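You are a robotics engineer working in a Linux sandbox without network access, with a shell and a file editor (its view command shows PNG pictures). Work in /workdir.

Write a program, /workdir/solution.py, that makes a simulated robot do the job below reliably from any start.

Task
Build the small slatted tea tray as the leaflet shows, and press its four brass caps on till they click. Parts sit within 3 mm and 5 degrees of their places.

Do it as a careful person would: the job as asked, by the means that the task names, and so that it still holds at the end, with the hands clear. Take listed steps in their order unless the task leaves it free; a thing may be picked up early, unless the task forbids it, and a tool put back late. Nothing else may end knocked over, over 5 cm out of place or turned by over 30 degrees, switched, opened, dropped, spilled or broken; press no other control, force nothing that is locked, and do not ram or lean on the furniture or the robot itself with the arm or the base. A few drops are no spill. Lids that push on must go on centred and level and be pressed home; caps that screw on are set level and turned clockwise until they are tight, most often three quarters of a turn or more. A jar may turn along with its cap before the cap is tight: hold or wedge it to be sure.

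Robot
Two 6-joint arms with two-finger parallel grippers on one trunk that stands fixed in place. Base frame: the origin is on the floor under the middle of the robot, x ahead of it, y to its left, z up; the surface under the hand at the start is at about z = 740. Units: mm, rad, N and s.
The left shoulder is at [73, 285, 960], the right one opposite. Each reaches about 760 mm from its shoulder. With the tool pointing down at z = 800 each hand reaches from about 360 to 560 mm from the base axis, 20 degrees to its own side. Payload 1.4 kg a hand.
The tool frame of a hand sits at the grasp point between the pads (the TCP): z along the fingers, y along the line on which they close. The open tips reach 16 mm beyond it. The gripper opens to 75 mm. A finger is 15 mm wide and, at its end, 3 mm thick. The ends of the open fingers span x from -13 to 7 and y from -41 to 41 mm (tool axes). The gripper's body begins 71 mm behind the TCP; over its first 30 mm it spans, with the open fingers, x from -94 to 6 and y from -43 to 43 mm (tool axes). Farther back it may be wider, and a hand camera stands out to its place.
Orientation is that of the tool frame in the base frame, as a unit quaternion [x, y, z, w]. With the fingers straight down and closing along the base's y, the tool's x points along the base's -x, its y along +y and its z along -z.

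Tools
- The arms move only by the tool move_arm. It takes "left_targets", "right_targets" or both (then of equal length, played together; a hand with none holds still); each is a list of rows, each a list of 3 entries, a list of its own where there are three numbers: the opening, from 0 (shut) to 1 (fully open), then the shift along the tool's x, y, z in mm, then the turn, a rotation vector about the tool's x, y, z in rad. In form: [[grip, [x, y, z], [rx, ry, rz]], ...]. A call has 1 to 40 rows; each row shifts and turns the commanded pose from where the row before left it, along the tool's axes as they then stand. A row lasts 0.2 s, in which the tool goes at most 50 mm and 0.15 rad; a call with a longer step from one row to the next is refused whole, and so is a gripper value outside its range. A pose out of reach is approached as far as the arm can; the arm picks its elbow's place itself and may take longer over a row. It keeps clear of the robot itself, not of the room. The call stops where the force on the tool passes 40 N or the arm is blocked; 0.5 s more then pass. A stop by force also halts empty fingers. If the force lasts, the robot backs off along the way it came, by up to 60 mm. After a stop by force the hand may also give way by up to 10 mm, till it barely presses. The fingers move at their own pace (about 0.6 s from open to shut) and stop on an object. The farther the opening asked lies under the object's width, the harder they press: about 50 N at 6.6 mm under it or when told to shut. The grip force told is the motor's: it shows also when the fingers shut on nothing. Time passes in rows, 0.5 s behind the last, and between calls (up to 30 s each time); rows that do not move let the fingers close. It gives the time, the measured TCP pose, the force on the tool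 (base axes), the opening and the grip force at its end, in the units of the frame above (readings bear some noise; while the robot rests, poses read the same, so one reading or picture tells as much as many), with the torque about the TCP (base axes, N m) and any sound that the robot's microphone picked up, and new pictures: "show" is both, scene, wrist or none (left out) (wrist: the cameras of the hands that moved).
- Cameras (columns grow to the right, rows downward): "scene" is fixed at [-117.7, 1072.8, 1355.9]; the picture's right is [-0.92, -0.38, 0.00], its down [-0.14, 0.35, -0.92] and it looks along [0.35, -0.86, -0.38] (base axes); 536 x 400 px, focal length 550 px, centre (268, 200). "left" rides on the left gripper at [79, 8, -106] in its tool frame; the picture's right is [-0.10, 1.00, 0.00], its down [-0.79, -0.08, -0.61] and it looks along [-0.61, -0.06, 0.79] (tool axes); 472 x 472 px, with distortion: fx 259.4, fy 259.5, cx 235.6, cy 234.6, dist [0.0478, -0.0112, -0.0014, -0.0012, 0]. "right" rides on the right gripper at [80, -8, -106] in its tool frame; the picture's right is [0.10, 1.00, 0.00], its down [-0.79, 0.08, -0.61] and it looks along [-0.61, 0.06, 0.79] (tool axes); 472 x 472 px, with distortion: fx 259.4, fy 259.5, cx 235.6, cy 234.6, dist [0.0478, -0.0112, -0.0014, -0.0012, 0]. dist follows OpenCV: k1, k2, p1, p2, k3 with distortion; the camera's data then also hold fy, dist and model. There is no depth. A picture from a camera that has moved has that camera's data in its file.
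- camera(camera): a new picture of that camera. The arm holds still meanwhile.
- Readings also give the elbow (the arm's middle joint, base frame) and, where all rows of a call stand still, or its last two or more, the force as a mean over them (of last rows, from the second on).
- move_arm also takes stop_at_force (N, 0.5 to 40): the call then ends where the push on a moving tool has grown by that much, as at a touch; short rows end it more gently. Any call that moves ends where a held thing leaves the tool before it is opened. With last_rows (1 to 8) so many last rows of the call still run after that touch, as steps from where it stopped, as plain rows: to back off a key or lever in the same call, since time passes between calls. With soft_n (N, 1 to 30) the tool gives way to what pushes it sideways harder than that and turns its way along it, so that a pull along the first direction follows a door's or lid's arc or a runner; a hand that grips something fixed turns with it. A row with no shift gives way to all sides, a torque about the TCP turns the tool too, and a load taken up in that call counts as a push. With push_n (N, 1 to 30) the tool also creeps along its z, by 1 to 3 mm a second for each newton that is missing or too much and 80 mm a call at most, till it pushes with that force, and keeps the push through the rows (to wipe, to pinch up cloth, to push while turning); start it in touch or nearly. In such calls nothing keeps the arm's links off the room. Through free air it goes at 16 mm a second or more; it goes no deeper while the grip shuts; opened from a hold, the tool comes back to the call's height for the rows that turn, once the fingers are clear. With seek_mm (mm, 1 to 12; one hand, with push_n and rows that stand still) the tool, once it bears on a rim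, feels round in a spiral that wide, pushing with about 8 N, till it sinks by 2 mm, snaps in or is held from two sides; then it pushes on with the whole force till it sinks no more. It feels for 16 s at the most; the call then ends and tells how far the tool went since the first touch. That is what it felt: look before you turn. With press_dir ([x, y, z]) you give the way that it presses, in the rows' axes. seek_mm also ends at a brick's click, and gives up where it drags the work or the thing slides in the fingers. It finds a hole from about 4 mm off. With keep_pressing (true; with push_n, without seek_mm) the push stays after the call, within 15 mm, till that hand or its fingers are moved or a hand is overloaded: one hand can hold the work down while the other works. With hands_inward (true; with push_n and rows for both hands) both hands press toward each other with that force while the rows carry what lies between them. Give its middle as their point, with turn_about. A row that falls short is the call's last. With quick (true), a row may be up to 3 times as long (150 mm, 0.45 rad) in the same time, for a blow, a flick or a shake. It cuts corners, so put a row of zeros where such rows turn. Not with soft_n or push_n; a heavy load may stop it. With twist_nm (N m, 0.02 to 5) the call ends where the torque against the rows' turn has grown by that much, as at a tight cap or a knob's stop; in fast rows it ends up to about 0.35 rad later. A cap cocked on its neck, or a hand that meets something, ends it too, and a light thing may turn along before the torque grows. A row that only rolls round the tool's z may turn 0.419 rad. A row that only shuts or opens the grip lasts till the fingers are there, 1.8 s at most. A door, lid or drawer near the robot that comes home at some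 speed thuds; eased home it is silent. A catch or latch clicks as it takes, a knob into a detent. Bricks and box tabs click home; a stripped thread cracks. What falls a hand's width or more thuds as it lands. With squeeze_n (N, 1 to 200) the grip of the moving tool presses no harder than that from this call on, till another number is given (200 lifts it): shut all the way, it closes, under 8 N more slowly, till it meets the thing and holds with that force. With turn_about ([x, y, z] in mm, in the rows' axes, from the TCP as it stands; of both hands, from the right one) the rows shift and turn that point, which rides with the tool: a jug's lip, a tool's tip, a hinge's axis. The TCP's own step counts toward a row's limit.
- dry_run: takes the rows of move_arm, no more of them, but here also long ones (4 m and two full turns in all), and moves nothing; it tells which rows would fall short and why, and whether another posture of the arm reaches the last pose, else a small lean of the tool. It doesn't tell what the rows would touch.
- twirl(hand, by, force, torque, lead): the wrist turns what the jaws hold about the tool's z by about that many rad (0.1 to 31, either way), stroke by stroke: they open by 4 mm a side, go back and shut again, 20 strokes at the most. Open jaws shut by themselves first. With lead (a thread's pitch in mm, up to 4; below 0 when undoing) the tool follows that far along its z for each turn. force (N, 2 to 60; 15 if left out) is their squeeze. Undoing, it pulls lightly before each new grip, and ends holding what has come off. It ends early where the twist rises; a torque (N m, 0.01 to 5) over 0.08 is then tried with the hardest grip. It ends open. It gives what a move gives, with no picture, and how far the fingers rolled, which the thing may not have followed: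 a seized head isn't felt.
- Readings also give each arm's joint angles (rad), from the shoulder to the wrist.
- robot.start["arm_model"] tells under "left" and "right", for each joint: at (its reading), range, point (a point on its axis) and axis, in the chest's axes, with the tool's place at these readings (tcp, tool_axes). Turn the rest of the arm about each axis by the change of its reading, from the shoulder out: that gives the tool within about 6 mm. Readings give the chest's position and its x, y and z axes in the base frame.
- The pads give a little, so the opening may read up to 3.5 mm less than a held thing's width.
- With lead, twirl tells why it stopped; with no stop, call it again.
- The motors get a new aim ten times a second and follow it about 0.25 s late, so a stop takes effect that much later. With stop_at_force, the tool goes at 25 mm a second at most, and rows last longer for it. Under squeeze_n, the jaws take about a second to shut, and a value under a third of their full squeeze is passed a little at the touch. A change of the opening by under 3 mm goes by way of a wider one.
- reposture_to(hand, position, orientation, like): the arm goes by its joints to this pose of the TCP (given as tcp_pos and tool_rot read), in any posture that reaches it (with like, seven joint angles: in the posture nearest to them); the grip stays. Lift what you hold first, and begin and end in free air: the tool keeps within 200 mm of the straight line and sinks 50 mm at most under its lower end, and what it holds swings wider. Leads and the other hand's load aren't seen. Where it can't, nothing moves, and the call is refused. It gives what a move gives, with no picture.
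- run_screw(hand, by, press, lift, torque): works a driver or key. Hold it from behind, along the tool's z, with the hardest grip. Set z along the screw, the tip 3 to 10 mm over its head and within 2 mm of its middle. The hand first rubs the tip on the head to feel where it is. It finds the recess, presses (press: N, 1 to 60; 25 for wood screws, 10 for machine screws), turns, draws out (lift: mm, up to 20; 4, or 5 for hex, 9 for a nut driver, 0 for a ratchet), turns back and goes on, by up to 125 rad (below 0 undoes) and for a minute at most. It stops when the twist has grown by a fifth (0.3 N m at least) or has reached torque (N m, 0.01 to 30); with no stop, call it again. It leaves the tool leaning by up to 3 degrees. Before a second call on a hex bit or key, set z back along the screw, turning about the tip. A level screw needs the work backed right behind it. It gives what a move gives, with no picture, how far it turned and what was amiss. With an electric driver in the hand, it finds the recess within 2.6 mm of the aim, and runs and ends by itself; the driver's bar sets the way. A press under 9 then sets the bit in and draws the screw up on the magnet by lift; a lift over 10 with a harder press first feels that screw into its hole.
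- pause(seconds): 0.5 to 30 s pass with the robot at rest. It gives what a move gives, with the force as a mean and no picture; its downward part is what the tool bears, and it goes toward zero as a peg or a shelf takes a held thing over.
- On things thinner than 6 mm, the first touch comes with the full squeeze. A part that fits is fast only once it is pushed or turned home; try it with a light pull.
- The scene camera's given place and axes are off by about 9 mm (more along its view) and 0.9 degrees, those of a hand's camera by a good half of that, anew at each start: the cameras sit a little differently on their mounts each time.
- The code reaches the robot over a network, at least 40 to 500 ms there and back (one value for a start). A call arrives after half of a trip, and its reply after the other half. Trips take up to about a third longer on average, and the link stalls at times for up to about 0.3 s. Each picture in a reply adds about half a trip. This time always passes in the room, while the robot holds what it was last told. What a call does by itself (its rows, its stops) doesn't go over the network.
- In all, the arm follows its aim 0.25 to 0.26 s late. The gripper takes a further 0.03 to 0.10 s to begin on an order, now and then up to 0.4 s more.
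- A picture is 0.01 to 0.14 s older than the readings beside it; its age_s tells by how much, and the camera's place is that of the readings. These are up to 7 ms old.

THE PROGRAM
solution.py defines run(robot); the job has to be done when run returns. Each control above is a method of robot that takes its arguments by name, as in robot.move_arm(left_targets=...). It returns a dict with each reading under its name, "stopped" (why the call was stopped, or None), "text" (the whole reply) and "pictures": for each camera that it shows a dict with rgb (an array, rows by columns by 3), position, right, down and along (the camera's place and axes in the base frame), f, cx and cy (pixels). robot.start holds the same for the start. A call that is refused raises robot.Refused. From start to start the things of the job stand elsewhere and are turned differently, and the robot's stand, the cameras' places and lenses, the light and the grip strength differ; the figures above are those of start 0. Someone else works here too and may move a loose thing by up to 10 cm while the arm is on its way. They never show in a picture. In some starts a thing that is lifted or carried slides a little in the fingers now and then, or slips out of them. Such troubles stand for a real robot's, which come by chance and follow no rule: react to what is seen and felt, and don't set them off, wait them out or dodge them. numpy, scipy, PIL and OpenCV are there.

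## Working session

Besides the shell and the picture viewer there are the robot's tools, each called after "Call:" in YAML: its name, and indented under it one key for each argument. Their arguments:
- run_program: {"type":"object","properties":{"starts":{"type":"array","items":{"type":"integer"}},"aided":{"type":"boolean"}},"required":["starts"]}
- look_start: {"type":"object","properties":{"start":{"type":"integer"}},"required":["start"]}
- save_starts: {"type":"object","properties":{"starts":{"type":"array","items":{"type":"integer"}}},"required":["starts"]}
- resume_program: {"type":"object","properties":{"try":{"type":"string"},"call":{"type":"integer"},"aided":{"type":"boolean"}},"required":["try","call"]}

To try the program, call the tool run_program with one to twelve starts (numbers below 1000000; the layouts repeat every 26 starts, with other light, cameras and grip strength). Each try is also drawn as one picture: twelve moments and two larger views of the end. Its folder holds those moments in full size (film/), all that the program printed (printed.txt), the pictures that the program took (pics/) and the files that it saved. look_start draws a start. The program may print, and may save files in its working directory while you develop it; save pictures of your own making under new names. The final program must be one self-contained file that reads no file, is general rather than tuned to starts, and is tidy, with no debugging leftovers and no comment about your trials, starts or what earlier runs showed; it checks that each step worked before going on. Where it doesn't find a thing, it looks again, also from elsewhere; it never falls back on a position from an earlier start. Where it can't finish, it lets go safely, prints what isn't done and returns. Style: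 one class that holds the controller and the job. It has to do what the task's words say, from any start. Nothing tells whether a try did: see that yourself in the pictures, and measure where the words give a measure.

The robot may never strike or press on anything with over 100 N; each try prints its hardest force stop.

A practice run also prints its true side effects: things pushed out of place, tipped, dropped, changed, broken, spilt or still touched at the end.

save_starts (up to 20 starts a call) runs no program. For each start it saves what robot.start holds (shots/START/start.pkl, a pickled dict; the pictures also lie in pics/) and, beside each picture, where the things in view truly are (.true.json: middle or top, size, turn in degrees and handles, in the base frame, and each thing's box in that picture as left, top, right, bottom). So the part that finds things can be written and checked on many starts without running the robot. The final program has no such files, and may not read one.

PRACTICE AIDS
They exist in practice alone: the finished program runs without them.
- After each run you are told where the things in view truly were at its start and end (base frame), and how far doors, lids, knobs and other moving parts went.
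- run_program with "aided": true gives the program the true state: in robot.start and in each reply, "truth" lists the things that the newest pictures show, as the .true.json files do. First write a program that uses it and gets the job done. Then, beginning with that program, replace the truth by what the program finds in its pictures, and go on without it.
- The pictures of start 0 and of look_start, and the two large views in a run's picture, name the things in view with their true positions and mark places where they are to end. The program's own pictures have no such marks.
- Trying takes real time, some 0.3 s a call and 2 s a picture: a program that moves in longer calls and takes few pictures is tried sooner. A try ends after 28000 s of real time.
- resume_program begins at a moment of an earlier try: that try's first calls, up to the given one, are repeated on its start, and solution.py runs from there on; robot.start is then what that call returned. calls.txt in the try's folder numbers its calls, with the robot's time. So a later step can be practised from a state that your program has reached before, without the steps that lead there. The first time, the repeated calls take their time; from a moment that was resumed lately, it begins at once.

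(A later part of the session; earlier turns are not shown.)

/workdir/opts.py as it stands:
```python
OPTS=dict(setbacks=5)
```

```bash
cd /workdir; cat src/d_grips.py
```

```text
# ---------------------------------------------------------------- grips and seats

TABLE, FULL_OPENING = 740.0, 75.0
STAND_FRONT, STAND_HEIGHT = 165.0, 845.0
PAD = np.array([0.0, 0.0, 9.0])
LEANS = np.radians(np.arange(-36, 43, 6))
SIDES = np.radians([0, -8, 8, -16, 16, -24, 24, -32, 32, -40, 40, -48, 48])

# Where the pads may take a part: x, y, the turn of the tool, the width there, the tips' height, and a price.
HOLDS = {'frame': [(x, y, 0, 12, 30, 0) for x in (-30, 0, 30) for y in (-70, 70)]
         + [(x, 0, ROUND, 14, 30, 0.5) for x in (-107, 107)],
         'pan': [(0, 0, 0, 12, 8, 0), (0, 0, ROUND, 50, 8, 0.3)],
         'bearer': [(0, 0, 0, 10, 5, 0), (-21, 0, 0, 10, 5, 0.2), (-42, 0, 0, 10, 5, 1), (21, 0, 0, 10, 5, 2),
                    (-60, 0, 0, 10, 4, 8)],
         'slat': [(-25, 0, 0, 14, 7, 0), (-40, 0, 0, 14, 7, 0.5), (-75, 0, 0, 14, 7, 2.5), (0, 0, 0, 14, 7, 1.5),
                  (35, 0, 0, 14, 7, 4)],
         'rail': [(0, 0, 0, 24, 3, 0), (-20, 0, 0, 24, 3, 0.4), (20, 0, 0, 24, 3, 1)],
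         'cap': [(0, 0, 0, 16, 4.8, 0)],
         'fallen bearer': [(0, 7, ROUND, 6, 1.5, 0), (0, 7, -ROUND, 6, 1.5, 0)]
         + [(x, 0, turn, 18, 2, 0) for x in (-40, 0, 40) for turn in (0, np.pi)],
         'fallen cap': [(2, 0, 0, 16, 2, 0), (2, 0, np.pi, 16, 2, 0)],
         'upturned cap': [(0, 0, 0, 16, 3, 0)]}


def hand_points(opening):
    """Points on the finger tips, and on the rest of the hand, in the tool's axes."""
    tips = [(5, 1.5, 14.3), (-8.4, 1.5, 11.4), (6, 5, 0), (-18, 3, 0)]
    fingers = [(6, 7.5, -14), (-30, 5, -14), (6, 16, -36), (-22, 13, -36), (-49, 10, -36), (6, 27, -61), (-32, 24, -61),
               (-70, 20, -61)]
    tips, fingers = [np.vstack([(np.array(points) + Y * opening / 2) * (1, sign, 1) for sign in (1, -1)])
                     for points in (tips, fingers)]
    body = [(x, y, -71) for x in (6, -27, -61, -94) for y in (-50, -17, 17, 50)]
    body += [(x, y, z) for x in (6, -94) for y in (-50, 50) for z in (-100, -130)]
    camera = [(x, y, z) for x, z in ((50, -100), (96, -93), (110, -111)) for y in (-30, 0, 30)]
    return tips, np.vstack([fingers, body, camera])


def gripping_pose(x, y, turn, width, tip_height, lean, side):
    """The tool's pose in the axes of a part. With a lean to the side the part rolls into the closing pads."""
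    attitude = rotation(rotation(Z * turn)[:, 0] * side) @ tool_attitude(turn, lean)
    lowest = (hand_points(opening_for(width, side))[0] @ attitude.T)[:, 2].min()
    height = max(tip_height - 16 * abs(np.sin(side)), 1.5) - lowest
    pad = attitude @ PAD
    inward = rotation(Z * turn)[:, 1] * np.tan(side) * (tip_height + 4 - height - pad[2])
    return pose(np.r_[(np.array([x, y, 0]) - pad + inward)[:2], height], attitude)


def opening_for(width, side=0.0):
    return width + 14 - 2 * abs(np.sin(side))


def grips_of(kind):
    """All grips on a kind of part. Their tool poses are indexed by grip, lean to the side, and turn of the part.

    A part that lies the wrong way is turned with a grip that leans far one way now, and the other way afterwards.
    """
    count = 24 if SHAPES[kind].axis[2] ** 2 > 0.5 else 1 if kind in TURNED else 2
    turns = np.array([flat_pose(0, 0, 0, yaw) for yaw in np.arange(count) * 2 * np.pi / count])
    sides = SIDES[:1] if kind in ('frame', 'pan') else SIDES
    holds = [(hold, lean) for hold in HOLDS[kind] for lean in LEANS]
    tools = np.array([[turns @ gripping_pose(*hold[:5], lean, side) for side in sides] for hold, lean in holds])
    grips = Record(tools=tools, turns=turns, sides=sides, widths=np.array([hold[3] for hold, _ in holds], float),
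                   prices=np.array([hold[5] + ((lean - 0.05) / 0.4) ** 2 for hold, lean in holds]))
    if kind in TURNED:
        after = (inverse(TURNED[kind][1]) @ tools[:, 0, 0])[:, 2, :3]
        lean = np.arctan2(-after[:, 0], -after[:, 2])
        excess = np.maximum(lean - LEANS[-1], LEANS[0] - lean)
        grips.turning = np.where((excess < 0.35) & (np.abs(after[:, 1]) < 0.1), (excess / 0.15) ** 2, np.inf)
    return grips


GRIPS = {kind: grips_of(kind) for kind in HOLDS}


def make_seats():
    """The places of the parts in the frame, in the leaflet's order; entry is how far above its seat a part goes in.

    The outer slats come first: between the wall and a neighbour there is no room to open the fingers.
    """
    seats = [('pan', 0, 0, 7.5, 0, 38.5)]
    seats += [('bearer', x, 0, 23, ROUND, 23) for x in (POCKET_X, -POCKET_X)]
    seats += [('slat', 0, y, 32, 0, 14) for y in np.array([-2.5, 2.5, -1.5, 1.5, -0.5, 0.5]) * SLAT_PITCH]
    seats += [('rail', x, 0, RIM_HEIGHT, ROUND, 20) for x in (PIN_X, -PIN_X)]
    seats += [('cap', PIN_X * a, PIN_Y * b, RIM_HEIGHT + 12, 0, 8) for a, b in SIGNS]
    return [Record(kind=kind, place=flat_pose(x, y, z, yaw), entry=entry, filled=False)
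            for kind, x, y, z, yaw, entry in seats]


def tray_shape(seats):
    """The frame with the parts that are in it."""
    bare = SHAPES['frame']
    shapes = [bare] + [moved(SHAPES[seat.kind], seat.place) for seat in seats if seat.filled]
    return make_shape(bare.colour, [shape.pieces for shape in shapes if shape.colour == bare.colour],
                      np.vstack([shape.boxes for shape in shapes]), vivid=bare.vivid)


# The ways in which a part seen from afar may turn out to lie, each with a turn about the vertical.
LIES = {'cap': [('cap', 0), ('upturned cap', 0)] + [('fallen cap', yaw) for yaw in np.arange(12) * np.pi / 6],
        'bearer': [('bearer', 0), ('fallen bearer', 0), ('fallen bearer', np.pi)]}


def plain_kind(kind):
    return kind.split()[-1]


# How a part is felt into its seat, stage by stage. One bottom corner, the toe, leads. A stage gives the toe's offset
# from the seat's mouth (along, across, up), the part's roll and pitch in degrees, the force that the toe is to exert
# (along, across, up) and that of the other end (across, up). A tilted part has room to spare in a tight opening.
STIR = [(x, y, -2, 0, 0, 0, 0, -0.4, 0, -0.4) for x, y in ((0, 0), (2.5, 0), (0, 2.5), (-3, 0), (0, -2.5), (2.5, 0), (0, 0))]
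ENTRIES = {'pan': STIR + [(0, 0, -12, 0, 0, 0, 0, -0.5, 0, -0.5)],
           'bearer': [(-2.7, -3, -4.6, 20, 4, 0, 0, 0, 0, 0),
                      (-2.7, -3, -4.6, 20, 4, 0, 0, -0.7, 0, 0),
                      (1.5, -2.5, -4.6, 20, 4, 0, 0, -0.7, 0, 0),
                      (1.5, -2.5, -4.6, 20, 3, 1.7, 0, -0.7, 0, 0),
                      (1.5, -2.5, -4.6, 20, 0, 1.7, 0, -0.7, 0, -0.7),
                      (0.5, -0.5, -4.6, 20, 0, 0.7, 2.2, -0.8, 0.5, -0.8),
                      (0, -0.5, -4.6, 17, 0, 0.3, 0.7, -0.8, 2.4, -0.8),
                      (0, 0, -5, 12, 0, 0, 2, -0.8, 1, -0.8),
                      (0, 0, -5.5, 7, 0, 0, 1, -0.8, 2.2, -0.8),
                      (0, 0, -7, 0, 0, 0, 1.2, -1, 1.2, -1),
                      (0, 0, -11, 0, 0, 0, 0, -0.7, 0, -0.7)],
           'slat': [(-3.5, 0, -4.5, 0, 3, 0, 0, 0, 0, 0),
                    (1, 0, -4.5, 0, 2.5, 0.8, 0, 0, 0, 0),
                    (1, 0, -5, 0, 0, 0.8, 0, -0.3, 0, -0.3),
                    (0, 0, -8, 0, 0, 0, 0, -0.4, 0, -0.4),
                    (0, 2.5, -9, 0, 0, 0, 0.3, -0.4, 0.3, -0.4),
                    (0, -2.5, -10, 0, 0, 0, -0.3, -0.4, -0.3, -0.4),
                    (0, 0, -14, 0, 0, 0, 0, -0.8, 0, -0.8)],
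           'rail': STIR + [(0, 0, -11, 0, 0, 0, 0, -0.7, 0, -0.7)],
           'cap': STIR + [(0, 0, -4, 0, 0, 0, 0, -0.8, 0, -0.8)]}
ENTERED = {'pan': 7.0, 'bearer': 5.5, 'slat': 10.0, 'rail': 5.5, 'cap': 2.0}
AIMS = [(0, 0), (0, 0), (1.8, 0), (-1.8, 0), (0, 1.4), (0, -1.4), (3.3, 0), (-3.3, 0)]


def corners_of(kind):
    length, width, height = SIZES[kind]
    return np.vstack([rectangle(length / 2, width / 2, z) for z in (0, height)])


def outline_of(kind):
    corners = corners_of(kind)
    return np.vstack([np.linspace(a, b, 9) for a, b in zip(corners[:4], corners[[1, 2, 3, 0]])])


def levelled(place):
    return flat_pose(*place[:3, 3], heading(place))


def grasping_pose(place, tool):
    """The tool's pose for a grip on a part that may lie aslant: level, at the part's height there."""
    level = levelled(place)
    return raised(level @ tool, apply(place, tool[:3, 3] * (1, 1, 0))[2] - level[2, 3])


def squared(hold, kind):
    """How a part that lay so in the tool's axes sits once the pads have closed on it."""
    height = SIZES[kind][2]
    middle, across = apply(hold, Z * height / 2), hold[1, :3]
    if len(GRIPS[kind].turns) > 2:
        hold = hold @ flat_pose(0, 0, 0, np.arctan2(-across[0], across[1]))
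    axis = hold[:3, np.abs(hold[1, :2]).argmax()]
    axis = axis * np.sign(axis[1])
    matrix = rotation(unit(np.cross(axis, Y)) * np.arccos(min(axis[1], 1))) @ hold[:3, :3]
    return pose(middle * (1, 0, 1) - matrix[:, 2] * height / 2, matrix)


def turned_about(point, turn):
    return pose(point, rotation(turn)) @ pose(-point)


def relief(ground, things):
    """How high everything on the table stands: as it is, and broadened for sparse points to be checked against."""
    fine = (TABLE + np.maximum(ground.boards * BOARD[2], ground.rise)).astype(np.float32)
    for thing in things:
        for bounds in thing.shape.boxes:
            corners = apply(thing.place, box_corners(bounds))
            outline = cv2.convexHull(np.round((corners[:, :2] - ground.low) / CELL).astype(np.int32))
            top = cv2.fillConvexPoly(np.zeros_like(fine), outline, float(corners[:, 2].max()))
            np.maximum(fine, top, out=fine)
    return Record(low=ground.low, fine=fine, broad=cv2.dilate(fine, disc(20)))


def clearance(heights, layer, tools, points):
    """How far the lowest of some points that ride with the tool stays above a layer of the relief."""
    points = riding(tools, points)
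    return (points[..., 2] - cells(heights, layer, points)).min(-1)


def stand_gap(hand, joints, points):
    """How far some points that ride with the tool stay ahead of the plate under the arms, as it is and as it reads."""
    plain = forward(hand.root, joints)
    points = np.concatenate([riding(plain, points), riding(tool_pose(hand, joints), points)], -2)
    return (points[..., 0] - STAND_FRONT + 2 * np.maximum(np.abs(points[..., 2] - STAND_HEIGHT) - 25, 0)).min(-1)


def resting(floor, kind, place):
    """The pose in which a part would rest at its place: flat, or with one end up on a board."""
    along = np.linspace(-0.48, 0.48, 24) * max(SIZES[kind][0] * (SIZES[kind][0] > 20), 2)
    levels = cells(floor, floor.fine, apply(levelled(place), np.outer(along, X)))
    slopes = (levels[12:] - levels[:12, None]) / (along[12:] - along[:12, None])
    middles = levels[12:] - slopes * along[12:]
    return flat_pose(*place[:2, 3], middles.max(), heading(place)) @ pose(matrix=rotation(-Y * slopes.flat[middles.argmax()]))


def level_spots(ground, taken, kind, random, count=120):
    """Some places where a part would lie flat, on the table or on a board, clear of the cells that are taken."""
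    length, width, _ = SIZES[kind]
    x, y, yaw = random.uniform((STAND_FRONT + 40, -450, -np.pi), (580, 450, np.pi), (6000, 3)).T[..., None]
    along, across = np.reshape(np.meshgrid(*[np.linspace(-size / 2, size / 2, int(size / 12) + 2)
                                             for size in (length, width)]), (2, -1))
    points = np.stack([x + along * np.cos(yaw) - across * np.sin(yaw), y + along * np.sin(yaw) + across * np.cos(yaw)], -1)
    boards = cv2.blur(ground.boards.astype(np.float32), (11, 11))
    under = cells(ground, boards, points)
    level = (under.min(1) > 0.99) | (under.max(1) < 0.01)
    free = ~cells(ground, cv2.dilate(taken.astype(np.uint8), disc(36)), points).any(1)
    return np.array([flat_pose(x[index, 0], y[index, 0], TABLE + BOARD[2] * under[index, 0], yaw[index, 0])
                     for index in np.flatnonzero(level & free)[:count]]).reshape(-1, 4, 4)


def sliding_ways(ground, start, random, count=40):
    """Some ways to slide the frame to the robot's front past the boards, each with the least gap on it."""
    length, width, _ = SIZES['frame']
    walls = (ground.boards | ground.other | ~ground.table) & ~covered(ground, start, length + 4, width + 4)
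    room, outline = cv2.distanceTransform((~walls).astype(np.uint8), cv2.DIST_L2, 3) * CELL, outline_of('frame')
    ways = []
    for x, y, turn in random.uniform((360, -90, -0.7), (490, 90, 0.7), (6000, 3)):
        goal = flat_pose(x, y, start[2, 3], heading(start) + turn)
        if len(ways) < count and cells(ground, room, apply(goal, outline)).min() > 0:
            way = between(start, goal, 7)
            ways.append((way, min(cells(ground, room, apply(place, outline)).min() for place in way[1:])))
            ways = [(way, gap) for way, gap in ways if gap > 0]
    return ways
```

```bash
cd /workdir; cat src/c_vision.py
```

```text
# ---------------------------------------------------------------- pictures

IMAGE = ('image', 0)
LATEST = Record(view=None, layers={})


def project(lens, points):
    depth = np.maximum(points[..., 2], 1.0)
    x, y = points[..., 0] / depth, points[..., 1] / depth
    k1, k2, p1, p2, k3 = lens.dist
    square = np.minimum(x * x + y * y, 2.5)
    gain = 1 + square * (k1 + square * (k2 + square * k3))
    return np.stack([lens.fx * (x * gain + 2 * p1 * x * y + p2 * (square + 2 * x * x)) + lens.cx,
                     lens.fy * (y * gain + p1 * (square + 2 * y * y) + 2 * p2 * x * y) + lens.cy], -1)


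def rays(lens, pixels):
    matrix = np.array([[lens.fx, 0, lens.cx], [0, lens.fy, lens.cy], [0, 0, 1]])
    flat = cv2.undistortPoints(np.asarray(pixels, np.float64).reshape(-1, 1, 2), matrix, lens.dist).reshape(-1, 2)
    return np.c_[flat, np.ones(len(flat))]


def sample(image, pixels):
    """The image's values at an array of pixel positions with two leading axes."""
    pixels = pixels.astype(np.float32)
    return cv2.remap(image, pixels[..., 0], pixels[..., 1], cv2.INTER_LINEAR, borderMode=cv2.BORDER_REPLICATE)


def ramp(values, low, high):
    return np.clip((values - low) / (high - low), 0, 1)


def blurred(image, sigma):
    return cv2.GaussianBlur(image, (0, 0), sigma)


def balanced(rgb):
    """The picture without its colour cast; the gripper's grey body, always in view, is the reference."""
    rows, columns = rgb.shape[:2]
    grey = rgb[int(rows * 0.81):int(rows * 0.91), int(columns * 0.38):int(columns * 0.62)].reshape(-1, 3).mean(0) + 2
    return (rgb * np.clip(grey[1] / grey, 0.8, 1.25)).astype(np.float32)


def colour_maps(image):
    """For each colour of the work, how far each pixel is of it (0 to 1); brightness counts against the table's."""
    red, green, blue = np.log(blurred(image, 0.6) + 6).transpose(2, 0, 1)
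    warm, yellow = red - green, green - blue
    table = ramp(warm, -0.03, -0.08) * ramp(yellow, 0.0, 0.05)
    bare = green[table > 0.9]
    lit = green - (np.percentile(bare, 60) if len(bare) > 3000 else np.median(green[-60:-30, 190:280]) + 0.8)
    reddish = ramp(warm - 0.2 * yellow, 0.08, 0.26) * ramp(warm, 0.15, 0.32)
    neutral = ramp(np.hypot(warm, yellow), 0.14, 0.07)
    return {'red': reddish, 'green': table,
            'tan': ramp(yellow, 0.14, 0.26) * ramp(warm, -0.02, 0.06) * ramp(warm - 0.2 * yellow, 0.26, 0.16),
            'brass': ramp(yellow, 0.35, 0.6) * ramp(warm, -0.02, 0.05) * ramp(warm - 0.2 * yellow, 0.2, 0.1),
            'pale': neutral * ramp(lit, -0.5, -0.3),
            'black': neutral * ramp(lit, -0.1, -0.3)}


def edge_maps(image):
    """Edge strength (0 to 1) across each of eight directions."""
    smooth = np.sqrt(blurred(image, 0.8) + 8)
    across, down = cv2.Sobel(smooth, cv2.CV_32F, 1, 0), cv2.Sobel(smooth, cv2.CV_32F, 0, 1)
    xx, yy, xy = [cv2.transform(product, np.ones((1, 3))) for product in (across * across, down * down, across * down)]
    angles = np.arange(8) * np.pi / 8
    strengths = [cv2.sqrt(np.abs(xx * float(c * c) + yy * float(s * s) + xy * float(2 * c * s)))
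                 for c, s in zip(np.cos(angles), np.sin(angles))]
    strengths = [np.maximum(strength - strengths[index - 4], 0) for index, strength in enumerate(strengths)]
    return [strength / (strength + 3) for strength in strengths]


def gripper_mask(lens, size, mount, width, margin):
    """True where the hand does not hide the room."""
    mask = np.ones(size, np.uint8)
    tip = [(6, 0, 14.3), (6, 2.7, 13.6), (-8.4, 0, 11.6)]
    knee = [(6.2, 0, -14), (6.2, 7.5, -14), (-30.5, 1, -14), (-30.5, 6, -14)]
    base = [(6.1, 1, -62), (6.1, 27.5, -62), (-72, 3, -62), (-72, 20, -62)]
    solids = [(np.array(a + b) + Y * width / 2) * (1, sign, 1) for a, b in ((tip, knee), (knee, base)) for sign in (1, -1)]
    for solid in solids:
        pixels = project(lens, apply(inverse(mount), solid))
        cv2.fillConvexPoly(mask, cv2.convexHull(np.round(pixels).astype(np.int32)), 0)
    mask[int(project(lens, apply(inverse(mount), (6, 0, -56)))[1]):] = 0
    return cv2.erode(mask, np.ones((2 * margin + 1,) * 2, np.uint8), borderValue=0) > 0


def picture_layers(view, key):
    """A view's balanced image, or its colour or edge maps blurred to a scale; those of the latest view are kept."""
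    if view is not LATEST.view:
        LATEST.view, LATEST.layers = view, {IMAGE: balanced(view.rgb)}
    layers, (name, scale) = LATEST.layers, key
    if key not in layers:
        if scale:
            sharp = picture_layers(view, (name, 0))
            layers[key] = np.array([blurred(layer, scale) for layer in sharp]) if name == 'edges' else blurred(sharp, scale)
        elif name == 'edges':
            layers[key] = edge_maps(layers[IMAGE])
        else:
            layers.update({(colour, 0): layer for colour, layer in colour_maps(layers[IMAGE]).items()})
    return layers[key]


def hidden(points, eye, boxes):
    """Which points have one of the boxes between them and the eye."""
    if not len(boxes):
        return np.zeros(len(points), bool)
    towards = eye - points
    towards = np.where(np.abs(towards) < 1e-6, 1e-6, towards)
    cuts = (boxes[None] - points[:, None, None]) / towards[:, None, None]
    enter, leave = cuts.min(2).max(2), cuts.max(2).min(2)
    return ((enter < leave) & (leave > 0) & (enter < 1)).any(1)


def visible_edges(view, shape, place, blockers=()):
    """The pieces of a shape that a view shows when the shape lies at place (camera axes).

    Blockers are other things, as pairs of their place in the shape's axes and their boxes.
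    """
    pieces, eye = shape.pieces, inverse(place)[:3, 3]
    along, outward, spread = pieces[:, 3:6], pieces[:, 6:9], pieces[:, 9]
    sideways = unit(np.cross(along, eye - pieces[:, :3]))
    sideways *= np.where(np.sum(sideways * outward, 1) < 0, -1, 1)[:, None]
    outline = np.sum(sideways * outward, 1) >= np.cos(spread) - 1e-9
    crease = ~outline & (np.sum((eye - pieces[:, :3]) * outward, 1) > 0) & (spread > 0.6)
    bulge = np.where(outline[:, None], sideways, outward)
    points = pieces[:, :3] + bulge * pieces[:, 10:11]
    probes = points + bulge * 0.8
    inside = apply(place, points)
    pixels = project(view.lens, inside)
    rows, columns = view.free.shape
    keep = (outline | crease) & (inside[:, 2] > 25) & (np.abs(inside[:, :2]).max(1) < 1.3 * inside[:, 2])
    keep &= view.free[np.clip(pixels[:, 1], 0, rows - 1).astype(int), np.clip(pixels[:, 0], 0, columns - 1).astype(int)]
    keep[keep] = ~hidden(probes[keep], eye, shape.boxes)
    for where, boxes in blockers:
        back = inverse(where)
        keep[keep] = ~hidden(apply(back, probes[keep]), apply(back, eye), boxes)
    points, pixels, inside = points[keep], pixels[keep], inside[keep]
    shifts = np.stack([project(view.lens, inside + 0.1 * axis) - pixels for axis in place[:3, :3].T], -1) * 10
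    tangent = np.einsum('nij,nj->ni', shifts, along[keep])
    normal = unit(tangent[:, ::-1] * (1, -1))
    normal *= np.where(np.einsum('ni,nij,nj->n', normal, shifts, sideways[keep]) < 0, -1, 1)[:, None]
    weight = np.minimum(np.linalg.norm(tangent, axis=1) * pieces[keep, 11] / 4, 1) * np.where(outline[keep], 1, 0.3)
    ends = shape.bar & (np.abs(along[keep, 1]) > 0.99)
    return Record(pixels=pixels, normal=normal, outline=outline[keep], weight=weight * (1 + 4 * ends), ends=ends,
                  motion=np.concatenate([shifts, np.cross(points[:, None], shifts)], -1))


def match_scores(view, shape, edges, steps, scale):
    """How well the edges, moved by each of the steps, lie on the picture's edges and colour borders."""
    rows, columns = view.free.shape
    moved = steps.astype(np.float32) @ edges.motion.transpose(2, 1, 0).reshape(6, -1).astype(np.float32)
    x, y = np.split(moved + edges.pixels.T.ravel().astype(np.float32), 2, 1)
    direction = np.round(np.arctan2(edges.normal[:, 1], edges.normal[:, 0]) * 8 / np.pi).astype(int) % 8
    stack = picture_layers(view, ('edges', scale)).reshape(-1, columns)
    found = cv2.remap(stack, x, np.clip(y, 0, rows - 1) + (direction * rows).astype(np.float32), cv2.INTER_NEAREST)
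    scores = found @ edges.weight.astype(np.float32)
    colour = picture_layers(view, (shape.colour, scale))
    dx, dy = (edges.normal.T * (1 + scale)).astype(np.float32)
    inner, outer = [cv2.remap(colour, x + sign * dx, y + sign * dy, cv2.INTER_NEAREST, borderMode=cv2.BORDER_REPLICATE)
                    for sign in (-1, 1)]
    return (scores + (inner - 0.7 * outer) @ (edges.weight * edges.outline).astype(np.float32)) / edges.weight.sum()


def search(view, shape, place, doubt, blockers, seed):
    """The best match among many poses drawn from the doubt (a covariance of steps in the shape's axes)."""
    random = np.random.default_rng(seed)
    root = np.linalg.cholesky(doubt)
    edges = visible_edges(view, shape, place, blockers)
    if len(edges.weight) < 6:
        return place
    edges = Record(**{name: values[::len(values) // 400 + 1] for name, values in vars(edges).items()})
    across = np.einsum('ni,nij->nj', edges.normal, edges.motion) @ root
    _, sizes, axes = np.linalg.svd(across * np.sqrt(edges.weight / edges.weight.sum())[:, None], full_matrices=False)
    basis = axes @ root.T
    crowd = np.zeros((1, 6))
    scales = [scale for scale in (6.0, 3.0, 1.6) if scale < sizes[0] * 0.8] + [0.8]
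    for number, scale in enumerate(scales + [0.8]):
        fine = 0.5 if number == len(scales) else 1.0
        spread = np.full(6, 1.3) if number == 0 else np.minimum(fine * 0.6 * scale / np.maximum(sizes, 1e-6), 0.5)
        count = 4000 if number == 0 else 1500
        crowd = np.r_[crowd, crowd[random.integers(len(crowd), size=count)] + random.normal(size=(count, 6)) * spread]
        scores = match_scores(view, shape, edges, crowd @ basis, scale) - 0.003 * np.sum(crowd ** 2, 1)
        crowd = crowd[np.argsort(-scores)[:30]]
    return place @ from_step(crowd[0] @ basis)


def edge_offsets(view, edges, reach):
    """For each piece, how far out the nearest clear edge of the picture lies (px), and how clear it is."""
    spots = np.arange(-reach - 1.5, reach + 1.51, 0.5)
    tangent = edges.normal[:, ::-1] * (1, -1)
    line = edges.pixels[:, None] + spots[None, :, None] * edges.normal[:, None]
    profile = sum(sample(picture_layers(view, IMAGE), line + shift * tangent[:, None]) for shift in (-1.2, 0, 1.2)) / 3
    profile = (profile[:, 2:] + 2 * profile[:, 1:-1] + profile[:, :-2]) / 4
    slope = np.linalg.norm(profile[:, 2:] - profile[:, :-2], axis=2)
    spots, middle = spots[3:-3], slope[:, 1:-1]
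    peaks = (middle >= slope[:, 2:]) & (middle > slope[:, :-2])
    merit = np.where(peaks, middle * np.exp(-0.5 * (spots / (0.6 * reach)) ** 2), 0)
    best, index = merit.argmax(1), np.arange(len(merit))
    before, at, after = slope[index, best], slope[index, best + 1], slope[index, best + 2]
    offsets = spots[best] + 0.25 * np.clip((before - after) / np.minimum(before - 2 * at + after, -1e-6), -1, 1)
    return offsets, np.where(merit.max(1) > 0, ramp(at, 2.5, 10), 0)


def refine(view, shape, place, guess, doubt, blockers):
    """Draws the shape's edges onto those of the picture; gives its place, what the picture told, and the match's merit."""
    prior = np.linalg.inv(doubt)
    for reach in (3.0, 2.5, 2.0, 1.5, 1.5):
        edges = visible_edges(view, shape, place, blockers)
        if len(edges.weight) < 6:
            return Record(place=guess, prior=prior, knowledge=0 * prior, across=np.eye(6), seen=0.0, support=0.0, merit=0.0)
        offsets, clear = edge_offsets(view, edges, reach)
        across = np.einsum('ni,nij->nj', edges.normal, edges.motion)
        strayed, step = to_step(inverse(guess) @ place), np.zeros(6)
        for tolerance in (reach, reach / 2, reach / 3):
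            left = offsets - across @ step
            weight = edges.weight * clear / (1 + (left / tolerance) ** 2) ** 2 / 0.5 ** 2
            knowledge = across.T @ (across * weight[:, None])
            step = np.linalg.solve(knowledge + prior, across.T @ (weight * offsets) - prior @ strayed)
        place = place @ from_step(step)
    outline, met = edges.weight * edges.outline, clear * (np.abs(left) < 0.8)
    share, ends = outline / max(outline.sum(), 1), outline * edges.ends
    colour = share @ sample(picture_layers(view, (shape.colour, 0)), (edges.pixels - 1.8 * edges.normal)[None])[0]
    support = min(share @ met, 0.35 + (ends @ met + 2) / (ends.sum() + 2))
    return Record(place=place, prior=prior, knowledge=knowledge, across=across, seen=outline.sum(), support=support,
                  merit=(2 * support + min(colour / shape.vivid, 1)) / 3)


def fit(view, shape, guess, doubts, blockers=()):
    """Finds a shape near a guess, both in the camera's axes.

    A poor match is searched for again under the next doubt. What that finds must be better, and not the same edges.
    """
    telling = np.r_[1, 1, 1, 1 - np.abs(shape.axis)]
    best = None
    for number, doubt in enumerate(doubts):
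        doubt, found = doubt * np.outer(telling, telling) + 1e-9 * np.eye(6), Record(place=guess)
        for seed, share in enumerate((1, 0.2)):
            place = search(view, shape, found.place, doubt * share, blockers, 2 * number + seed)
            found = refine(view, shape, place, guess, doubt, blockers)
            found.surprise, best = number, best or found
            apart = np.abs(best.across @ to_step(inverse(best.place) @ found.place)).max()
            if found.merit - 0.06 * (number - best.surprise) > best.merit and (number == best.surprise or apart > 2.5):
                best = found
            if best.merit > 0.9:
                return best
    return best


def tempered(found, guess):
    """A part's place and the doubt left. Its edges err together, so a fit counts for less, most so as to range and tilt."""
    ray = np.r_[unit(inverse(found.place)[:3, 3]), 0, 0, 0]
    share = np.linalg.inv(3 * np.eye(6) + found.knowledge @ (doubt_of(0.1, (0.7, 0.7, 0.15)) + 2 * np.outer(ray, ray)))
    doubt = np.linalg.inv(found.prior + share @ found.knowledge)
    back = doubt @ (np.eye(6) - share) @ found.prior @ to_step(inverse(found.place) @ guess)
    return found.place @ from_step(back), doubt


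def silhouette(view, thing):
    """The pixels that a thing takes up in a view."""
    points = apply(inverse(view.camera) @ thing.place, np.vstack([thing.shape.pieces[:, :3], *map(box_corners, thing.shape.boxes)]))
    pixels = project(view.lens, points[np.abs(points[:, :2]).max(1) < 1.4 * points[:, 2]])
    mask = np.zeros(view.free.shape, np.uint8)
    if len(pixels):
        cv2.fillConvexPoly(mask, cv2.convexHull(np.round(pixels).astype(np.int32)), 1)
    return cv2.dilate(mask, np.ones((5, 5), np.uint8)) > 0


def dome_shown(view, place):
    """How much of a cap's dome, if one were at this place, shows as brass (0 to 1)."""
    ring = apply(inverse(view.camera) @ place, circle(0, 0, 13.1, 4.5, 16))
    shown = picture_layers(view, ('brass', 0)) * view.free
    return sample(shown, project(view.lens, ring)[None]).mean() * (np.abs(ring[:, :2]).max() < ring[0, 2])


def evidence(view, kind, place):
    """How much a view speaks for a thing lying so: its edges must be there, and a cap's hole must be dark."""
    shape = SHAPES[kind]
    edges = visible_edges(view, shape, place)
    if len(edges.weight) < 6:
        return 0.0
    offsets, clear = edge_offsets(view, edges, 1.5)
    total = (edges.weight / np.where(edges.outline, 1, 0.3)) @ (clear * np.exp(-2 * offsets ** 2) - 0.5)
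    while kind in TURNED:
        kind, place = TURNED[kind][0], place @ TURNED[kind][1]
    facing = place[:3, 2] @ unit(place[:3, 3])
    if kind == 'cap' and facing > 0.3:
        rings = apply(place, [circle(0, 0, 0, radius) for radius in (2.0, 6.0)])
        hole, rim = np.log(sample(picture_layers(view, IMAGE), project(view.lens, rings))[..., 0] + 8)
        total += 12 * facing * (min(np.percentile(rim, 30) - np.median(hole), 1) - 0.35)
    return total


def doubt_of(shift, turn):
    """A covariance of steps from spreads in mm and in degrees."""
    return np.diag(np.r_[np.broadcast_to(shift, 3), np.radians(np.broadcast_to(turn, 3))] ** 2)


def loose_doubt(kind):
    """How well the place of a loose part is known before a close look; it is taken to rest on the table or a board."""
    return doubt_of((5, 4, 2.5), (1, 0.25, min(520 / SIZES[kind][0], 12)))


def make_thing(kind, place):
    return Record(kind=kind, place=place, shape=SHAPES[kind], doubt=loose_doubt(kind), score=0.0, moves=0, tries=0,
                  sure=False, aslant=False)


def carry(motion):
    """The matrix that turns a small step in the inner axes of a motion into one in its outer axes."""
    matrix = motion[:3, :3]
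    return np.block([[matrix, skew(motion[:3, 3]) @ matrix], [np.zeros((3, 3)), matrix]])


def carried(doubt, motion):
    matrix = carry(motion)
    return matrix @ doubt @ matrix.T


# ---------------------------------------------------------------- maps of the table

CELL = 2.0
COLOURS = ('red', 'green', 'tan', 'brass', 'pale', 'black')


def table_map(views, height, low, high):
    """The colour maps of several views, laid onto a level plane and averaged; near, steep views count most."""
    x, y = np.meshgrid(np.arange(low[0], high[0], CELL), np.arange(low[1], high[1], CELL))
    points = np.stack([x, y, np.full_like(x, height)], -1).astype(np.float32)
    sums = {colour: np.zeros(x.shape, np.float32) for colour in COLOURS}
    total = np.zeros(x.shape, np.float32)
    for view in views:
        inside = apply(inverse(view.camera).astype(np.float32), points)
        pixels = project(view.lens, inside)
        weight = sample(view.free.astype(np.float32), pixels) * (np.abs(inside[..., :2]).max(-1) < 1.3 * inside[..., 2])
        distance = np.linalg.norm(inside, axis=-1)
        weight *= ((view.camera[2, 3] - height) / distance) ** 4 * (300 / distance) ** 2
        total += weight
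        layers = colour_maps(balanced(view.rgb))
        for colour in COLOURS:
            sums[colour] += weight * sample(layers[colour], pixels)
    return Record(low=np.array(low, float), seen=total > 1e-3,
                  layers={colour: layer / np.maximum(total, 1e-3) for colour, layer in sums.items()})


def footprint(length, width, yaw, reach):
    """A turned rectangle as a kernel that reaches so many mm from its middle."""
    x, y = np.meshgrid(*[np.arange(-int(reach / CELL), int(reach / CELL) + 1) * CELL] * 2)
    along, across = x * np.cos(yaw) + y * np.sin(yaw), y * np.cos(yaw) - x * np.sin(yaw)
    return (ramp(length / 2 - np.abs(along), -CELL / 2, CELL / 2)
            * ramp(width / 2 - np.abs(across), -CELL / 2, CELL / 2)).astype(np.float32)


def patch_kernel(length, width, border, yaw):
    """Rewards a layer inside a rectangle and punishes it round about."""
    reach = np.hypot(length, width) / 2 + border
    inner = footprint(length, width, yaw, reach)
    sides = footprint(length, width + 2 * border, yaw, reach) - footprint(length, width + border, yaw, reach)
    ends = footprint(length + 2 * border, width, yaw, reach) - footprint(length + border, width, yaw, reach)
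    return inner / inner.sum() - 0.7 * sides / sides.sum() - 0.3 * ends / ends.sum()


def covered(ground, place, length, width):
    """The cells of a map under a rectangle."""
    mask = np.zeros(ground.seen.shape, np.uint8)
    corners = (apply(place, rectangle(length / 2, width / 2, 0))[:, :2] - ground.low) / CELL
    cv2.fillConvexPoly(mask, np.round(corners).astype(np.int32), 1)
    return mask > 0


def find_patches(ground, layer, length, width, border, count):
    """The places (x, y, yaw) where a layer best shows a rectangle of this size, the best first."""
    turns = 1 if length == width else 36 if 50 < width < 200 else 60
    best, best_yaw = np.full(layer.shape, -1, np.float32), np.zeros(layer.shape)
    for yaw in np.arange(turns) * np.pi / turns:
        score = cv2.filter2D(layer.astype(np.float32), -1, patch_kernel(length, width, border, yaw), borderType=cv2.BORDER_CONSTANT)
        best_yaw[score > best] = yaw
        best = np.maximum(best, score)
    patches = []
    while len(patches) < count and best.max() > 0.2:
        index = np.unravel_index(best.argmax(), best.shape)
        x, y = ground.low + CELL * np.array(index[::-1])
        patches.append((x, y, best_yaw[index]))
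        best[covered(ground, flat_pose(x, y, 0, best_yaw[index]), 1.7 * length + 6, 1.7 * width + 4)] = -1
    return patches


def disc(diameter):
    return cv2.getStructuringElement(cv2.MORPH_ELLIPSE, (int(diameter / CELL) | 1,) * 2)


def table_top(ground):
    green = cv2.morphologyEx((ground.layers['green'] > 0.6).astype(np.uint8), cv2.MORPH_OPEN, disc(14))
    return cv2.fillConvexPoly(np.zeros_like(green), cv2.convexHull(cv2.findNonZero(green)), 1) > 0


def lay_of_land(ground, known):
    """Adds to a map where the boards are, and how high the things that are no parts may rise.

    Such things, like the leaflet, are taken to lean back from the robot.
    """
    ground.boards = np.zeros_like(ground.table)
    boardlike = (0.6 - 0.6 * ground.layers['green'] + 0.4 * ground.layers['pale']) * ground.table
    for x, y, yaw in find_patches(ground, boardlike, *BOARD[:2], 20, 2):
        ground.boards |= covered(ground, flat_pose(x, y, 0, yaw), *BOARD[:2])
    other = ground.table & ground.seen & (ground.layers['green'] < 0.5) & (cv2.dilate(ground.boards.astype(np.uint8), disc(20)) == 0)
    for thing in known:
        length, width, height = SIZES[thing.kind]
        other &= ~covered(ground, thing.place, length + height, width + height)
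    ground.other = cv2.morphologyEx(other.astype(np.uint8), cv2.MORPH_OPEN, disc(70)) > 0
    ground.rise = np.minimum(np.cumsum(cv2.dilate(ground.other.astype(np.uint8), disc(24)), 1) * CELL * 2.2, 290)


def blocked_cells(ground, known):
    """Where nothing may be put down even when the known things are gone."""
    coloured = sum(ground.layers[colour] for colour in ('red', 'tan', 'brass')) > 0.5
    for thing in known:
        length, width, height = SIZES[thing.kind]
        coloured &= ~covered(ground, thing.place, length + height + 8, width + height + 8)
    return coloured | ground.other | (ground.rise > 0) | ~ground.table | ~ground.seen


def ends_shown(ground, part):
    """How clearly a red bar ends where it should (0 to 1); that tells a rail from a piece of a slat."""
    ends = np.outer(SIZES[part.kind][0] / 2 + np.array([-16, -10, 10, 16]), X)
    return min(cells(ground, ground.layers['red'], apply(part.place, ends * sign)) @ (0.5, 0.5, -0.5, -0.5) for sign in (1, -1))


def best_views(views, kind, place):
    """The views that show a part, those first that show all of it from near and steeply."""
    length, _, height = SIZES[kind]
    line = apply(place, np.linspace((-length / 2, 0, height / 2), (length / 2, 0, height / 2), 9))

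    def merit(view):
        inside = apply(inverse(view.camera), line)
        shown = sample(view.free.astype(np.float32), project(view.lens, inside)[None])[0] > 0.5
        shown &= (inside[:, 2] > 40) & (np.abs(inside[:, :2]).max(1) < 1.3 * inside[:, 2])
        return shown.mean() ** 2 * (1 + shown[::8].sum()) * (view.camera[2, 3] - place[2, 3]) / (inside[4] @ inside[4])

    return sorted([view for view in views if merit(view) > 0], key=merit, reverse=True)


def overlap(first, second):
    """Whether much of one part's middle line lies within the other, so that they cannot both be there."""
    def share(one, other):
        line = np.outer(np.linspace(-0.5, 0.5, 11) * SIZES[one.kind][0], X)
        inside = np.abs(apply(inverse(other.place) @ one.place, line)[:, :2]) < np.array(SIZES[other.kind][:2]) / 2 + 3
        return inside.all(1).mean()

    return max(share(first, second), share(second, first)) > 0.3


def cells(ground, layer, points):
    """A layer's values under some points."""
    index = np.round((points[..., :2] - ground.low) / CELL).astype(int)
    return layer[np.clip(index[..., 1], 0, layer.shape[0] - 1), np.clip(index[..., 0], 0, layer.shape[1] - 1)]


# ---------------------------------------------------------------- calibration

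# The errors of one hand: six joint offsets, a step from the camera's given place to its true one, and a shift
# and a tilt of the arm's root. Offsets in the wrist are taken to turn the tool at rest without shifting it.
HAND_SPREAD = np.r_[0.008, 0.008, 0.008, 0.05, 0.03, 0.05, 4, 4, 6, np.radians([0.6] * 3), 2.5, 2.5, 2, 0.007, 0.005]
WRIST_SHIFT = np.array([[-240.0, 0, 0], [0, 166.0, -44.0], [44.0, 0, 0]])
UNKNOWNS = len(HAND_SPREAD)
MODEL_DOUBT = doubt_of(0.8, 0.2)


def true_root(hand, errors):
    return pose(hand.root + errors[12:15] - WRIST_SHIFT @ errors[3:6], rotation((*errors[15:17], 0)))


def tool_pose(hand, joints, errors=None):
    errors = hand.errors if errors is None else errors
    return true_root(hand, errors) @ forward(np.zeros(3), joints + errors[:6])


def joints_for(hand, tools):
    return solve(np.zeros(3), inverse(true_root(hand, hand.errors)) @ tools) - hand.errors[:6]


def mount_pose(hand, errors=None):
    return hand.given_mount @ from_step((hand.errors if errors is None else errors)[6:12])


def camera_pose(hand, joints, errors=None):
    return tool_pose(hand, joints, errors) @ mount_pose(hand, errors)


def slopes(function, values):
    """A function's value and its derivatives."""
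    value = function(values)
    return value, np.stack([(function(values + 1e-5 * step) - value) / 1e-5 for step in np.eye(len(values))], 1)


def weigh(knowledge, doubt):
    """What is left of a fit's knowledge when a further doubt is added."""
    return knowledge @ np.linalg.inv(np.eye(6) + doubt @ knowledge)


def expected_place(sighting, unknowns):
    """Where the camera should see the tool or the frame, given its hand's errors and the frame's x, y, z, yaw."""
    if sighting.stay is None:
        return inverse(mount_pose(sighting.hand, unknowns))
    return inverse(camera_pose(sighting.hand, sighting.joints, unknowns)) @ flat_pose(*unknowns[UNKNOWNS:])


def unknowns_of(sighting):
    """Which of all unknowns (each hand's errors, the table's height, x, y, yaw of each stay) a sighting tells of."""
    own = np.arange(UNKNOWNS) + UNKNOWNS * sighting.hand.number
    if sighting.stay is None:
        return own
    first = 2 * UNKNOWNS + 1 + 3 * sighting.stay
    return np.r_[own, first, first + 1, 2 * UNKNOWNS, first + 2]


def adjust(sightings, values, middle, spread):
    """Fits all unknowns to sightings of the fingers and of the frame; gives them and their covariance."""
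    for round_ in range(3):
        normal, pull = np.diag(spread ** -2.0), (middle - values) / spread ** 2
        for sighting in sightings:
            index, back = unknowns_of(sighting), inverse(sighting.place)
            off, matrix = slopes(lambda unknowns: to_step(back @ expected_place(sighting, unknowns)), values[index])
            sighting.misfit = off @ sighting.knowledge @ off
            weighted = matrix.T @ sighting.knowledge / (1 + (sighting.misfit / 30 if round_ else 0))
            normal[np.ix_(index, index)] += weighted @ matrix
            pull[index] -= weighted @ off
        values = values + np.linalg.solve(normal, pull)
    return values, np.linalg.inv(normal)
```

```bash
cd /workdir; cat t46.py; cat dev.py; cat mk.sh
```

```text
# chain on the picks with the program's own functions; argv: shift along the axis of the first guess
exec(open('off.py').read())
DATA=pickle.load(open('picks.pkl','rb'))
def full(l): return Record(lens=l.lens,rgb=cv2.imdecode(l.png,1),free=np.unpackbits(l.free)[:472*472].reshape(472,472)>0,camera=l.camera)
obs=TrayBuilder.observe
def chain(d,off):
    part=make_thing(d.kind,d.start@pose(off));others=[make_thing(k,p) for k,p in d.others];H=Record(low=np.zeros(2),fine=np.full((2,2),float(d.level)));M=[]
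    V=[full(l) for l in d.views]
    part.place=resting(H,d.kind,part.place)
    for i in (0,1):
        near=loose_doubt(d.kind) if i==0 else part.doubt+doubt_of(.3,.1);sh=near+doubt_of((min(SIZES[d.kind][0]/8,18)+3,6,0),(0,0,4))
        f=obs(V[i],part,(near,sh,sh+doubt_of((0,0,7),(4,4,0))),others,.62);M.append((f.merit,f.surprise,f.surprise<2))
    hold=inverse(d.close)@part.place;s=abs(hold[1,2]);keep=np.array([1,0,1,0,1,0])
    doubt=carried(part.doubt,hold)*np.outer(keep,keep)+doubt_of((.5+2*s,.4,.4+3*s),(.6+10*s,.2+2*s,.5));hold=squared(hold,d.kind)
    for i in (2,3):
        T=d.views[i].tool;part.place=T@hold
        shares,needed=((0,.3),.45) if d.kind=='cap' else ((0,1,5),.5)
        f=obs(V[i],part,[carried(doubt+x*SLID,inverse(hold)) for x in shares],[],needed);st=to_step(inverse(T)@part.place@inverse(hold));slid=np.linalg.norm(st[:3])>3.5 or abs(st[4])>.07

        hold=inverse(T)@part.place;M.append((f.merit,f.surprise,not slid))
        doubt=doubt_of((.4,.2,.25),(.2,.15,.2))
    return part.place,M
def astray_doubt(k): return doubt_of((18,5,7),(4,4,min(520/SIZES[k][0],12))) if k!='cap' else 2*loose_doubt(k)
for off in eval(sys.argv[1]):
  for k in sys.argv[2:]:
    E=[];MM=[]
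    for d in DATA:
        if d.kind!=k: continue
        T,M=chain(d,off);e=apply(T,Z*SIZES[k][2]/2)-d.true_mid;tool=d.views[3].tool
        fw=unit(-tool[:3,0]*(1,1,0)+tool[:3,2]*(1,1,0));e=[e@fw,e@np.cross(Z,fw),e[2],np.ptp(apply(T,corners_of(k))[:,2])-d.true_range];E.append(e);M=np.array(M,float);MM.append(M[:,0])
        if max(np.abs(e))>3 or M[:,0].min()<.75 or not M[:,2].all(): print('   ',d.run,d.views[3].n,np.array(e),M.T.tolist().__repr__()[:0],M[:,0],M[:,1],M[:,2])
    E=np.array(E);print(off,k,'mean',E.mean(0),'sd',E.std(0),'max',abs(E).max(0),'merit min',np.min(MM,0),'med',np.median(MM,0))


# ================================================================ DEV ONLY
import pickle, time as _t, traceback, builtins
np.set_printoptions(precision=1, suppress=True, linewidth=200)
LOG = open('log.txt', 'w')
D = Record(job=None, n=0, calls=0, views=[], opts={}, fits=[], odd=set(), setbacks=0, truth=None, tries={})
def log(*a):
    t = D.job.reply['time_s'] if D.job and D.job.reply else 0
    builtins.print(f'[{D.calls} {t:.0f}s]', *a, file=LOG, flush=True)
def print(*a, **k):
    log('PRINT', *a)
    if a and a[0] == 'Setback:':
        D.setbacks += 1
        import sys
        log('   at', ' < '.join(f'{f.name}:{f.lineno}' for f in traceback.extract_tb(sys.exc_info()[2])[::-1] if f.name not in ('g', 'f')))
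    builtins.print(*a, **k)
def fmt(step): return f'{step[:3]} {np.degrees(step[3:])}'
def overlay(v, items):
    S = 2
    im = cv2.resize(np.clip(balanced(v.rgb)[..., ::-1], 0, 255).astype(np.uint8), None, fx=S, fy=S, interpolation=cv2.INTER_CUBIC)
    for it in items:
        e = visible_edges(v, *it)
        for u, o in zip(e.pixels, e.outline):
            cv2.circle(im, tuple(((u + .5) * S * 16 - 8).astype(int)), 12, (0, 255, 0) if o else (255, 255, 0), -1, cv2.LINE_AA, 4)
    return im[:700]
def truth_near(kind, place):
    best = None
    mid = apply(place, Z * (33 if kind == 'frame' else SIZES[kind][2] / 2))
    for t in (D.truth or []):
        if plain_kind(kind) in t['name'] and 'board' not in t['name'] and 'centre' in t:
            d = mid - t['centre']
            if best is None or np.linalg.norm(d) < np.linalg.norm(best[0]): best = d, t
    return best
def vs_truth(kind, place):
    b = truth_near(kind, place)
    return '' if b is None else f'| err {b[0]}'
_observe = TrayBuilder.observe
def observe(view, thing, doubt, others, needed, margin=0.0):
    before = thing.place
    f = _observe(view, thing, doubt, others, needed, margin)
    import sys
    who = sys._getframe(1).f_code.co_name
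    if hasattr(view, 'n') and who != 'examine':
        bl = [(inverse(view.camera @ f.place) @ o.place, o.shape.boxes + [[-margin], [margin]]) for o in others]
        if who != 'identify':
            view.items.append((thing.shape, f.place, bl))
            if not D.opts.get('quiet'): cv2.imwrite(f'v{view.n:03d}.jpg', overlay(view, view.items), [1, 85])
            log(f'  v{view.n} {who[8:] or who} {thing.kind} mer {f.merit:.2f} sup {f.support:.2f} col {f.colour:.2f} n {f.seen:.0f} moved', fmt(to_step(inverse(before) @ view.camera @ f.place)), 'sd', np.sqrt(np.diag(f.doubt))[:3], vs_truth(thing.kind, view.camera @ f.place), '' if f.good else 'BAD')
        D.fits.append(Record(n=view.n, who=who, kind=thing.kind, before=before, place=view.camera @ f.place, doubt=doubt, others=[(o.kind if hasattr(o, 'kind') else 'frame', o.place) for o in others], merit=f.merit, filled=[s.filled for s in D.job.seats], errors=view.hand.errors))
    return f
TrayBuilder.observe = staticmethod(observe)
_view = TrayBuilder.view
def view(self, hand):
    v = _view(self, hand); D.n += 1; v.n = D.n; v.items = []
    D.truth = self.reply.get('truth')
    D.views.append(Record(n=v.n, png=cv2.imencode('.png', self.reply['pictures'][hand.name]['rgb'])[1], lens=v.lens, joints=v.joints, width=v.width, hand=hand.number, truth=D.truth, call=D.calls))
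    return v
TrayBuilder.view = view
def wrap(name, before=None, after=None):
    f = getattr(TrayBuilder, name)
    def g(self, *a, **k):
        if before: before(self, *a, **k)
        r = f(self, *a, **k)
        if after: after(self, r, *a, **k)
        return r
    setattr(TrayBuilder, name, g)
def a_play(s, r, hand, path, look=False, **k):
    if D.opts.get('moves') and s.heights is not None:
        g = tool_pose(hand, hand.goal)
        log(f'    play {len(path)} z {g[2,3]-TABLE:.1f} off', hand.tool[:3, 3] - g[:3, 3], 'q', (hand.joints - hand.goal) * 1e3, 'F', np.round(s.reply[hand.name + '_contact_force']), 'w', hand.width)
wrap('play', after=a_play)
def a_stock(s, r, *a):
    log('STOCK', ' '.join(f'{p.kind}{np.round(p.place[:3,3]).astype(int).tolist()}:{p.score:.2f}' for p in s.parts))
    log('frame', s.frame.place[:3, 3], np.degrees(heading(s.frame.place)).round(1))
    dump()
wrap('take_stock', after=a_stock)
def b_grasp(s, plan):
    A = plan.tool[:3, :3]
    log(f'GRASP {plan.part.kind} {plan.hand.name} cost {plan.costs.min() if hasattr(plan, "costs") else 0:.1f} direct {getattr(plan, "direct", None)} at', plan.part.place[:3, 3], 'tool', plan.tool[:3, 3], 'lean', np.degrees(np.arcsin(A[2, 0])).round(), 'side', np.degrees(np.arcsin(A[2, 1])).round())
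wrap('grasp', before=b_grasp, after=lambda s, r, plan: log('  closed', plan.hand.width, 'hold', fmt(to_step(inverse(plan.tool @ np.eye(4)) @ inverse(plan.hand.hold)))))
wrap('pick', after=lambda s, r, plan: log('  picked', r, 'tips', apply(inverse(plan.hand.hold), hand_points(plan.hand.width)[0])[:, 2].min().round(1)))
wrap('insert', before=lambda s, hand, seat, mouth: log('INSERT', seat.kind, seat.place[:3, 3], 'q', np.round(joints_for(hand, s.frame.place @ mouth @ inverse(hand.hold)), 2).tolist()), after=lambda s, r, *a: log('  inserted', r))
def a_enter(s, r, hand, mouth, aim, attempt):
    D.tries[hand.held.kind] = D.tries.get(hand.held.kind, 0) + 1
    log(f'  enter {hand.held.kind} #{attempt} shift', r[0], f'depth {r[1]:.1f}', 'F', np.round(s.reply[hand.name + '_contact_force']))
wrap('enter', after=a_enter)
wrap('press', after=lambda s, r, hand, *a: log('  press', r))
wrap('release', before=lambda s, hand, seat: log('  release at', fmt(to_step(inverse(s.frame.place @ seat.place) @ hand.tool @ hand.hold))))
wrap('identify', after=lambda s, r, part: log('IDENTIFY', part.kind, part.place[:3, 3], np.degrees(heading(part.place)).round(), vs_truth(part.kind, part.place)))
wrap('put_down', before=lambda s, hand: log('PUT DOWN', hand.held.kind))
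wrap('drag', before=lambda s, plan: log('DRAG to', plan.goal[:3, 3], np.degrees(heading(plan.goal)).round()))
wrap('shows', after=lambda s, r, view, seat: log('  shows', seat.kind, seat.place[:3, 3], r))
wrap('mark', after=lambda s, r, seat, filled: log('MARK', seat.kind, seat.place[:3, 3], filled))
wrap('regain', before=lambda s, hand: log('REGAIN'))
wrap('look_round', before=lambda s: log('LOOK ROUND'))
class Spy:
    def __init__(s, r): s.r = r; s.start = r.start; s.Refused = r.Refused
    def __getattr__(s, n):
        def f(**k):
            D.calls += 1
            r = getattr(s.r, n)(**k)
            odd = [l for l in r['text'].splitlines() if not l.startswith(('left_', 'right_', 'time_s', 'chest', 'stopped')) and 'picture' not in l and 'joints allow' not in l]
            odd = [l for l in odd if l not in D.odd or 'heard' in l]; D.odd.update(odd)
            if odd and n == 'move_arm': log('TEXT', ' | '.join(odd)[:200])
            if r.get('stopped'): log('STOP', n, r['stopped'])
            if n != 'move_arm': log('call', n, r['text'][:100].replace('\n', ' | '))
            return r
        return f
def dump():
    j = D.job
    hands = [Record(**{k: v for k, v in vars(h).items() if k != 'held'}) for h in j.hands]
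    pickle.dump(dict(views=D.views, fits=D.fits, hands=hands), open('views.pkl', 'wb'))
def run(robot):
    global SETBACKS
    D.opts = OPTS
    SETBACKS = OPTS.get('setbacks', SETBACKS)
    D.job = job = TrayBuilder(Spy(robot))
    try:
        OPTS.get('main', TrayBuilder.build)(job)
    except Exception:
        log(traceback.format_exc()); builtins.print(traceback.format_exc()[-200:])
    dump()
    import resource; log('MEM', resource.getrusage(0).ru_maxrss // 1024, 'cpu', round(_t.process_time()))
    print('filled', ''.join(s.kind[0] if s.filled else '-' for s in job.seats), job.reply['time_s'], D.calls, D.tries)
#!/bin/bash
# mk.sh [opts.py] : dev build ; mk.sh final : final build
cd /workdir
if [ "$1" = final ]; then cat src/[a-e]_*.py > solution.py; else cat src/[a-e]_*.py dev.py ${1:-opts.py} > solution.py; fi
python3 -c "import ast;ast.parse(open('solution.py').read())" && wc -l solution.py
```

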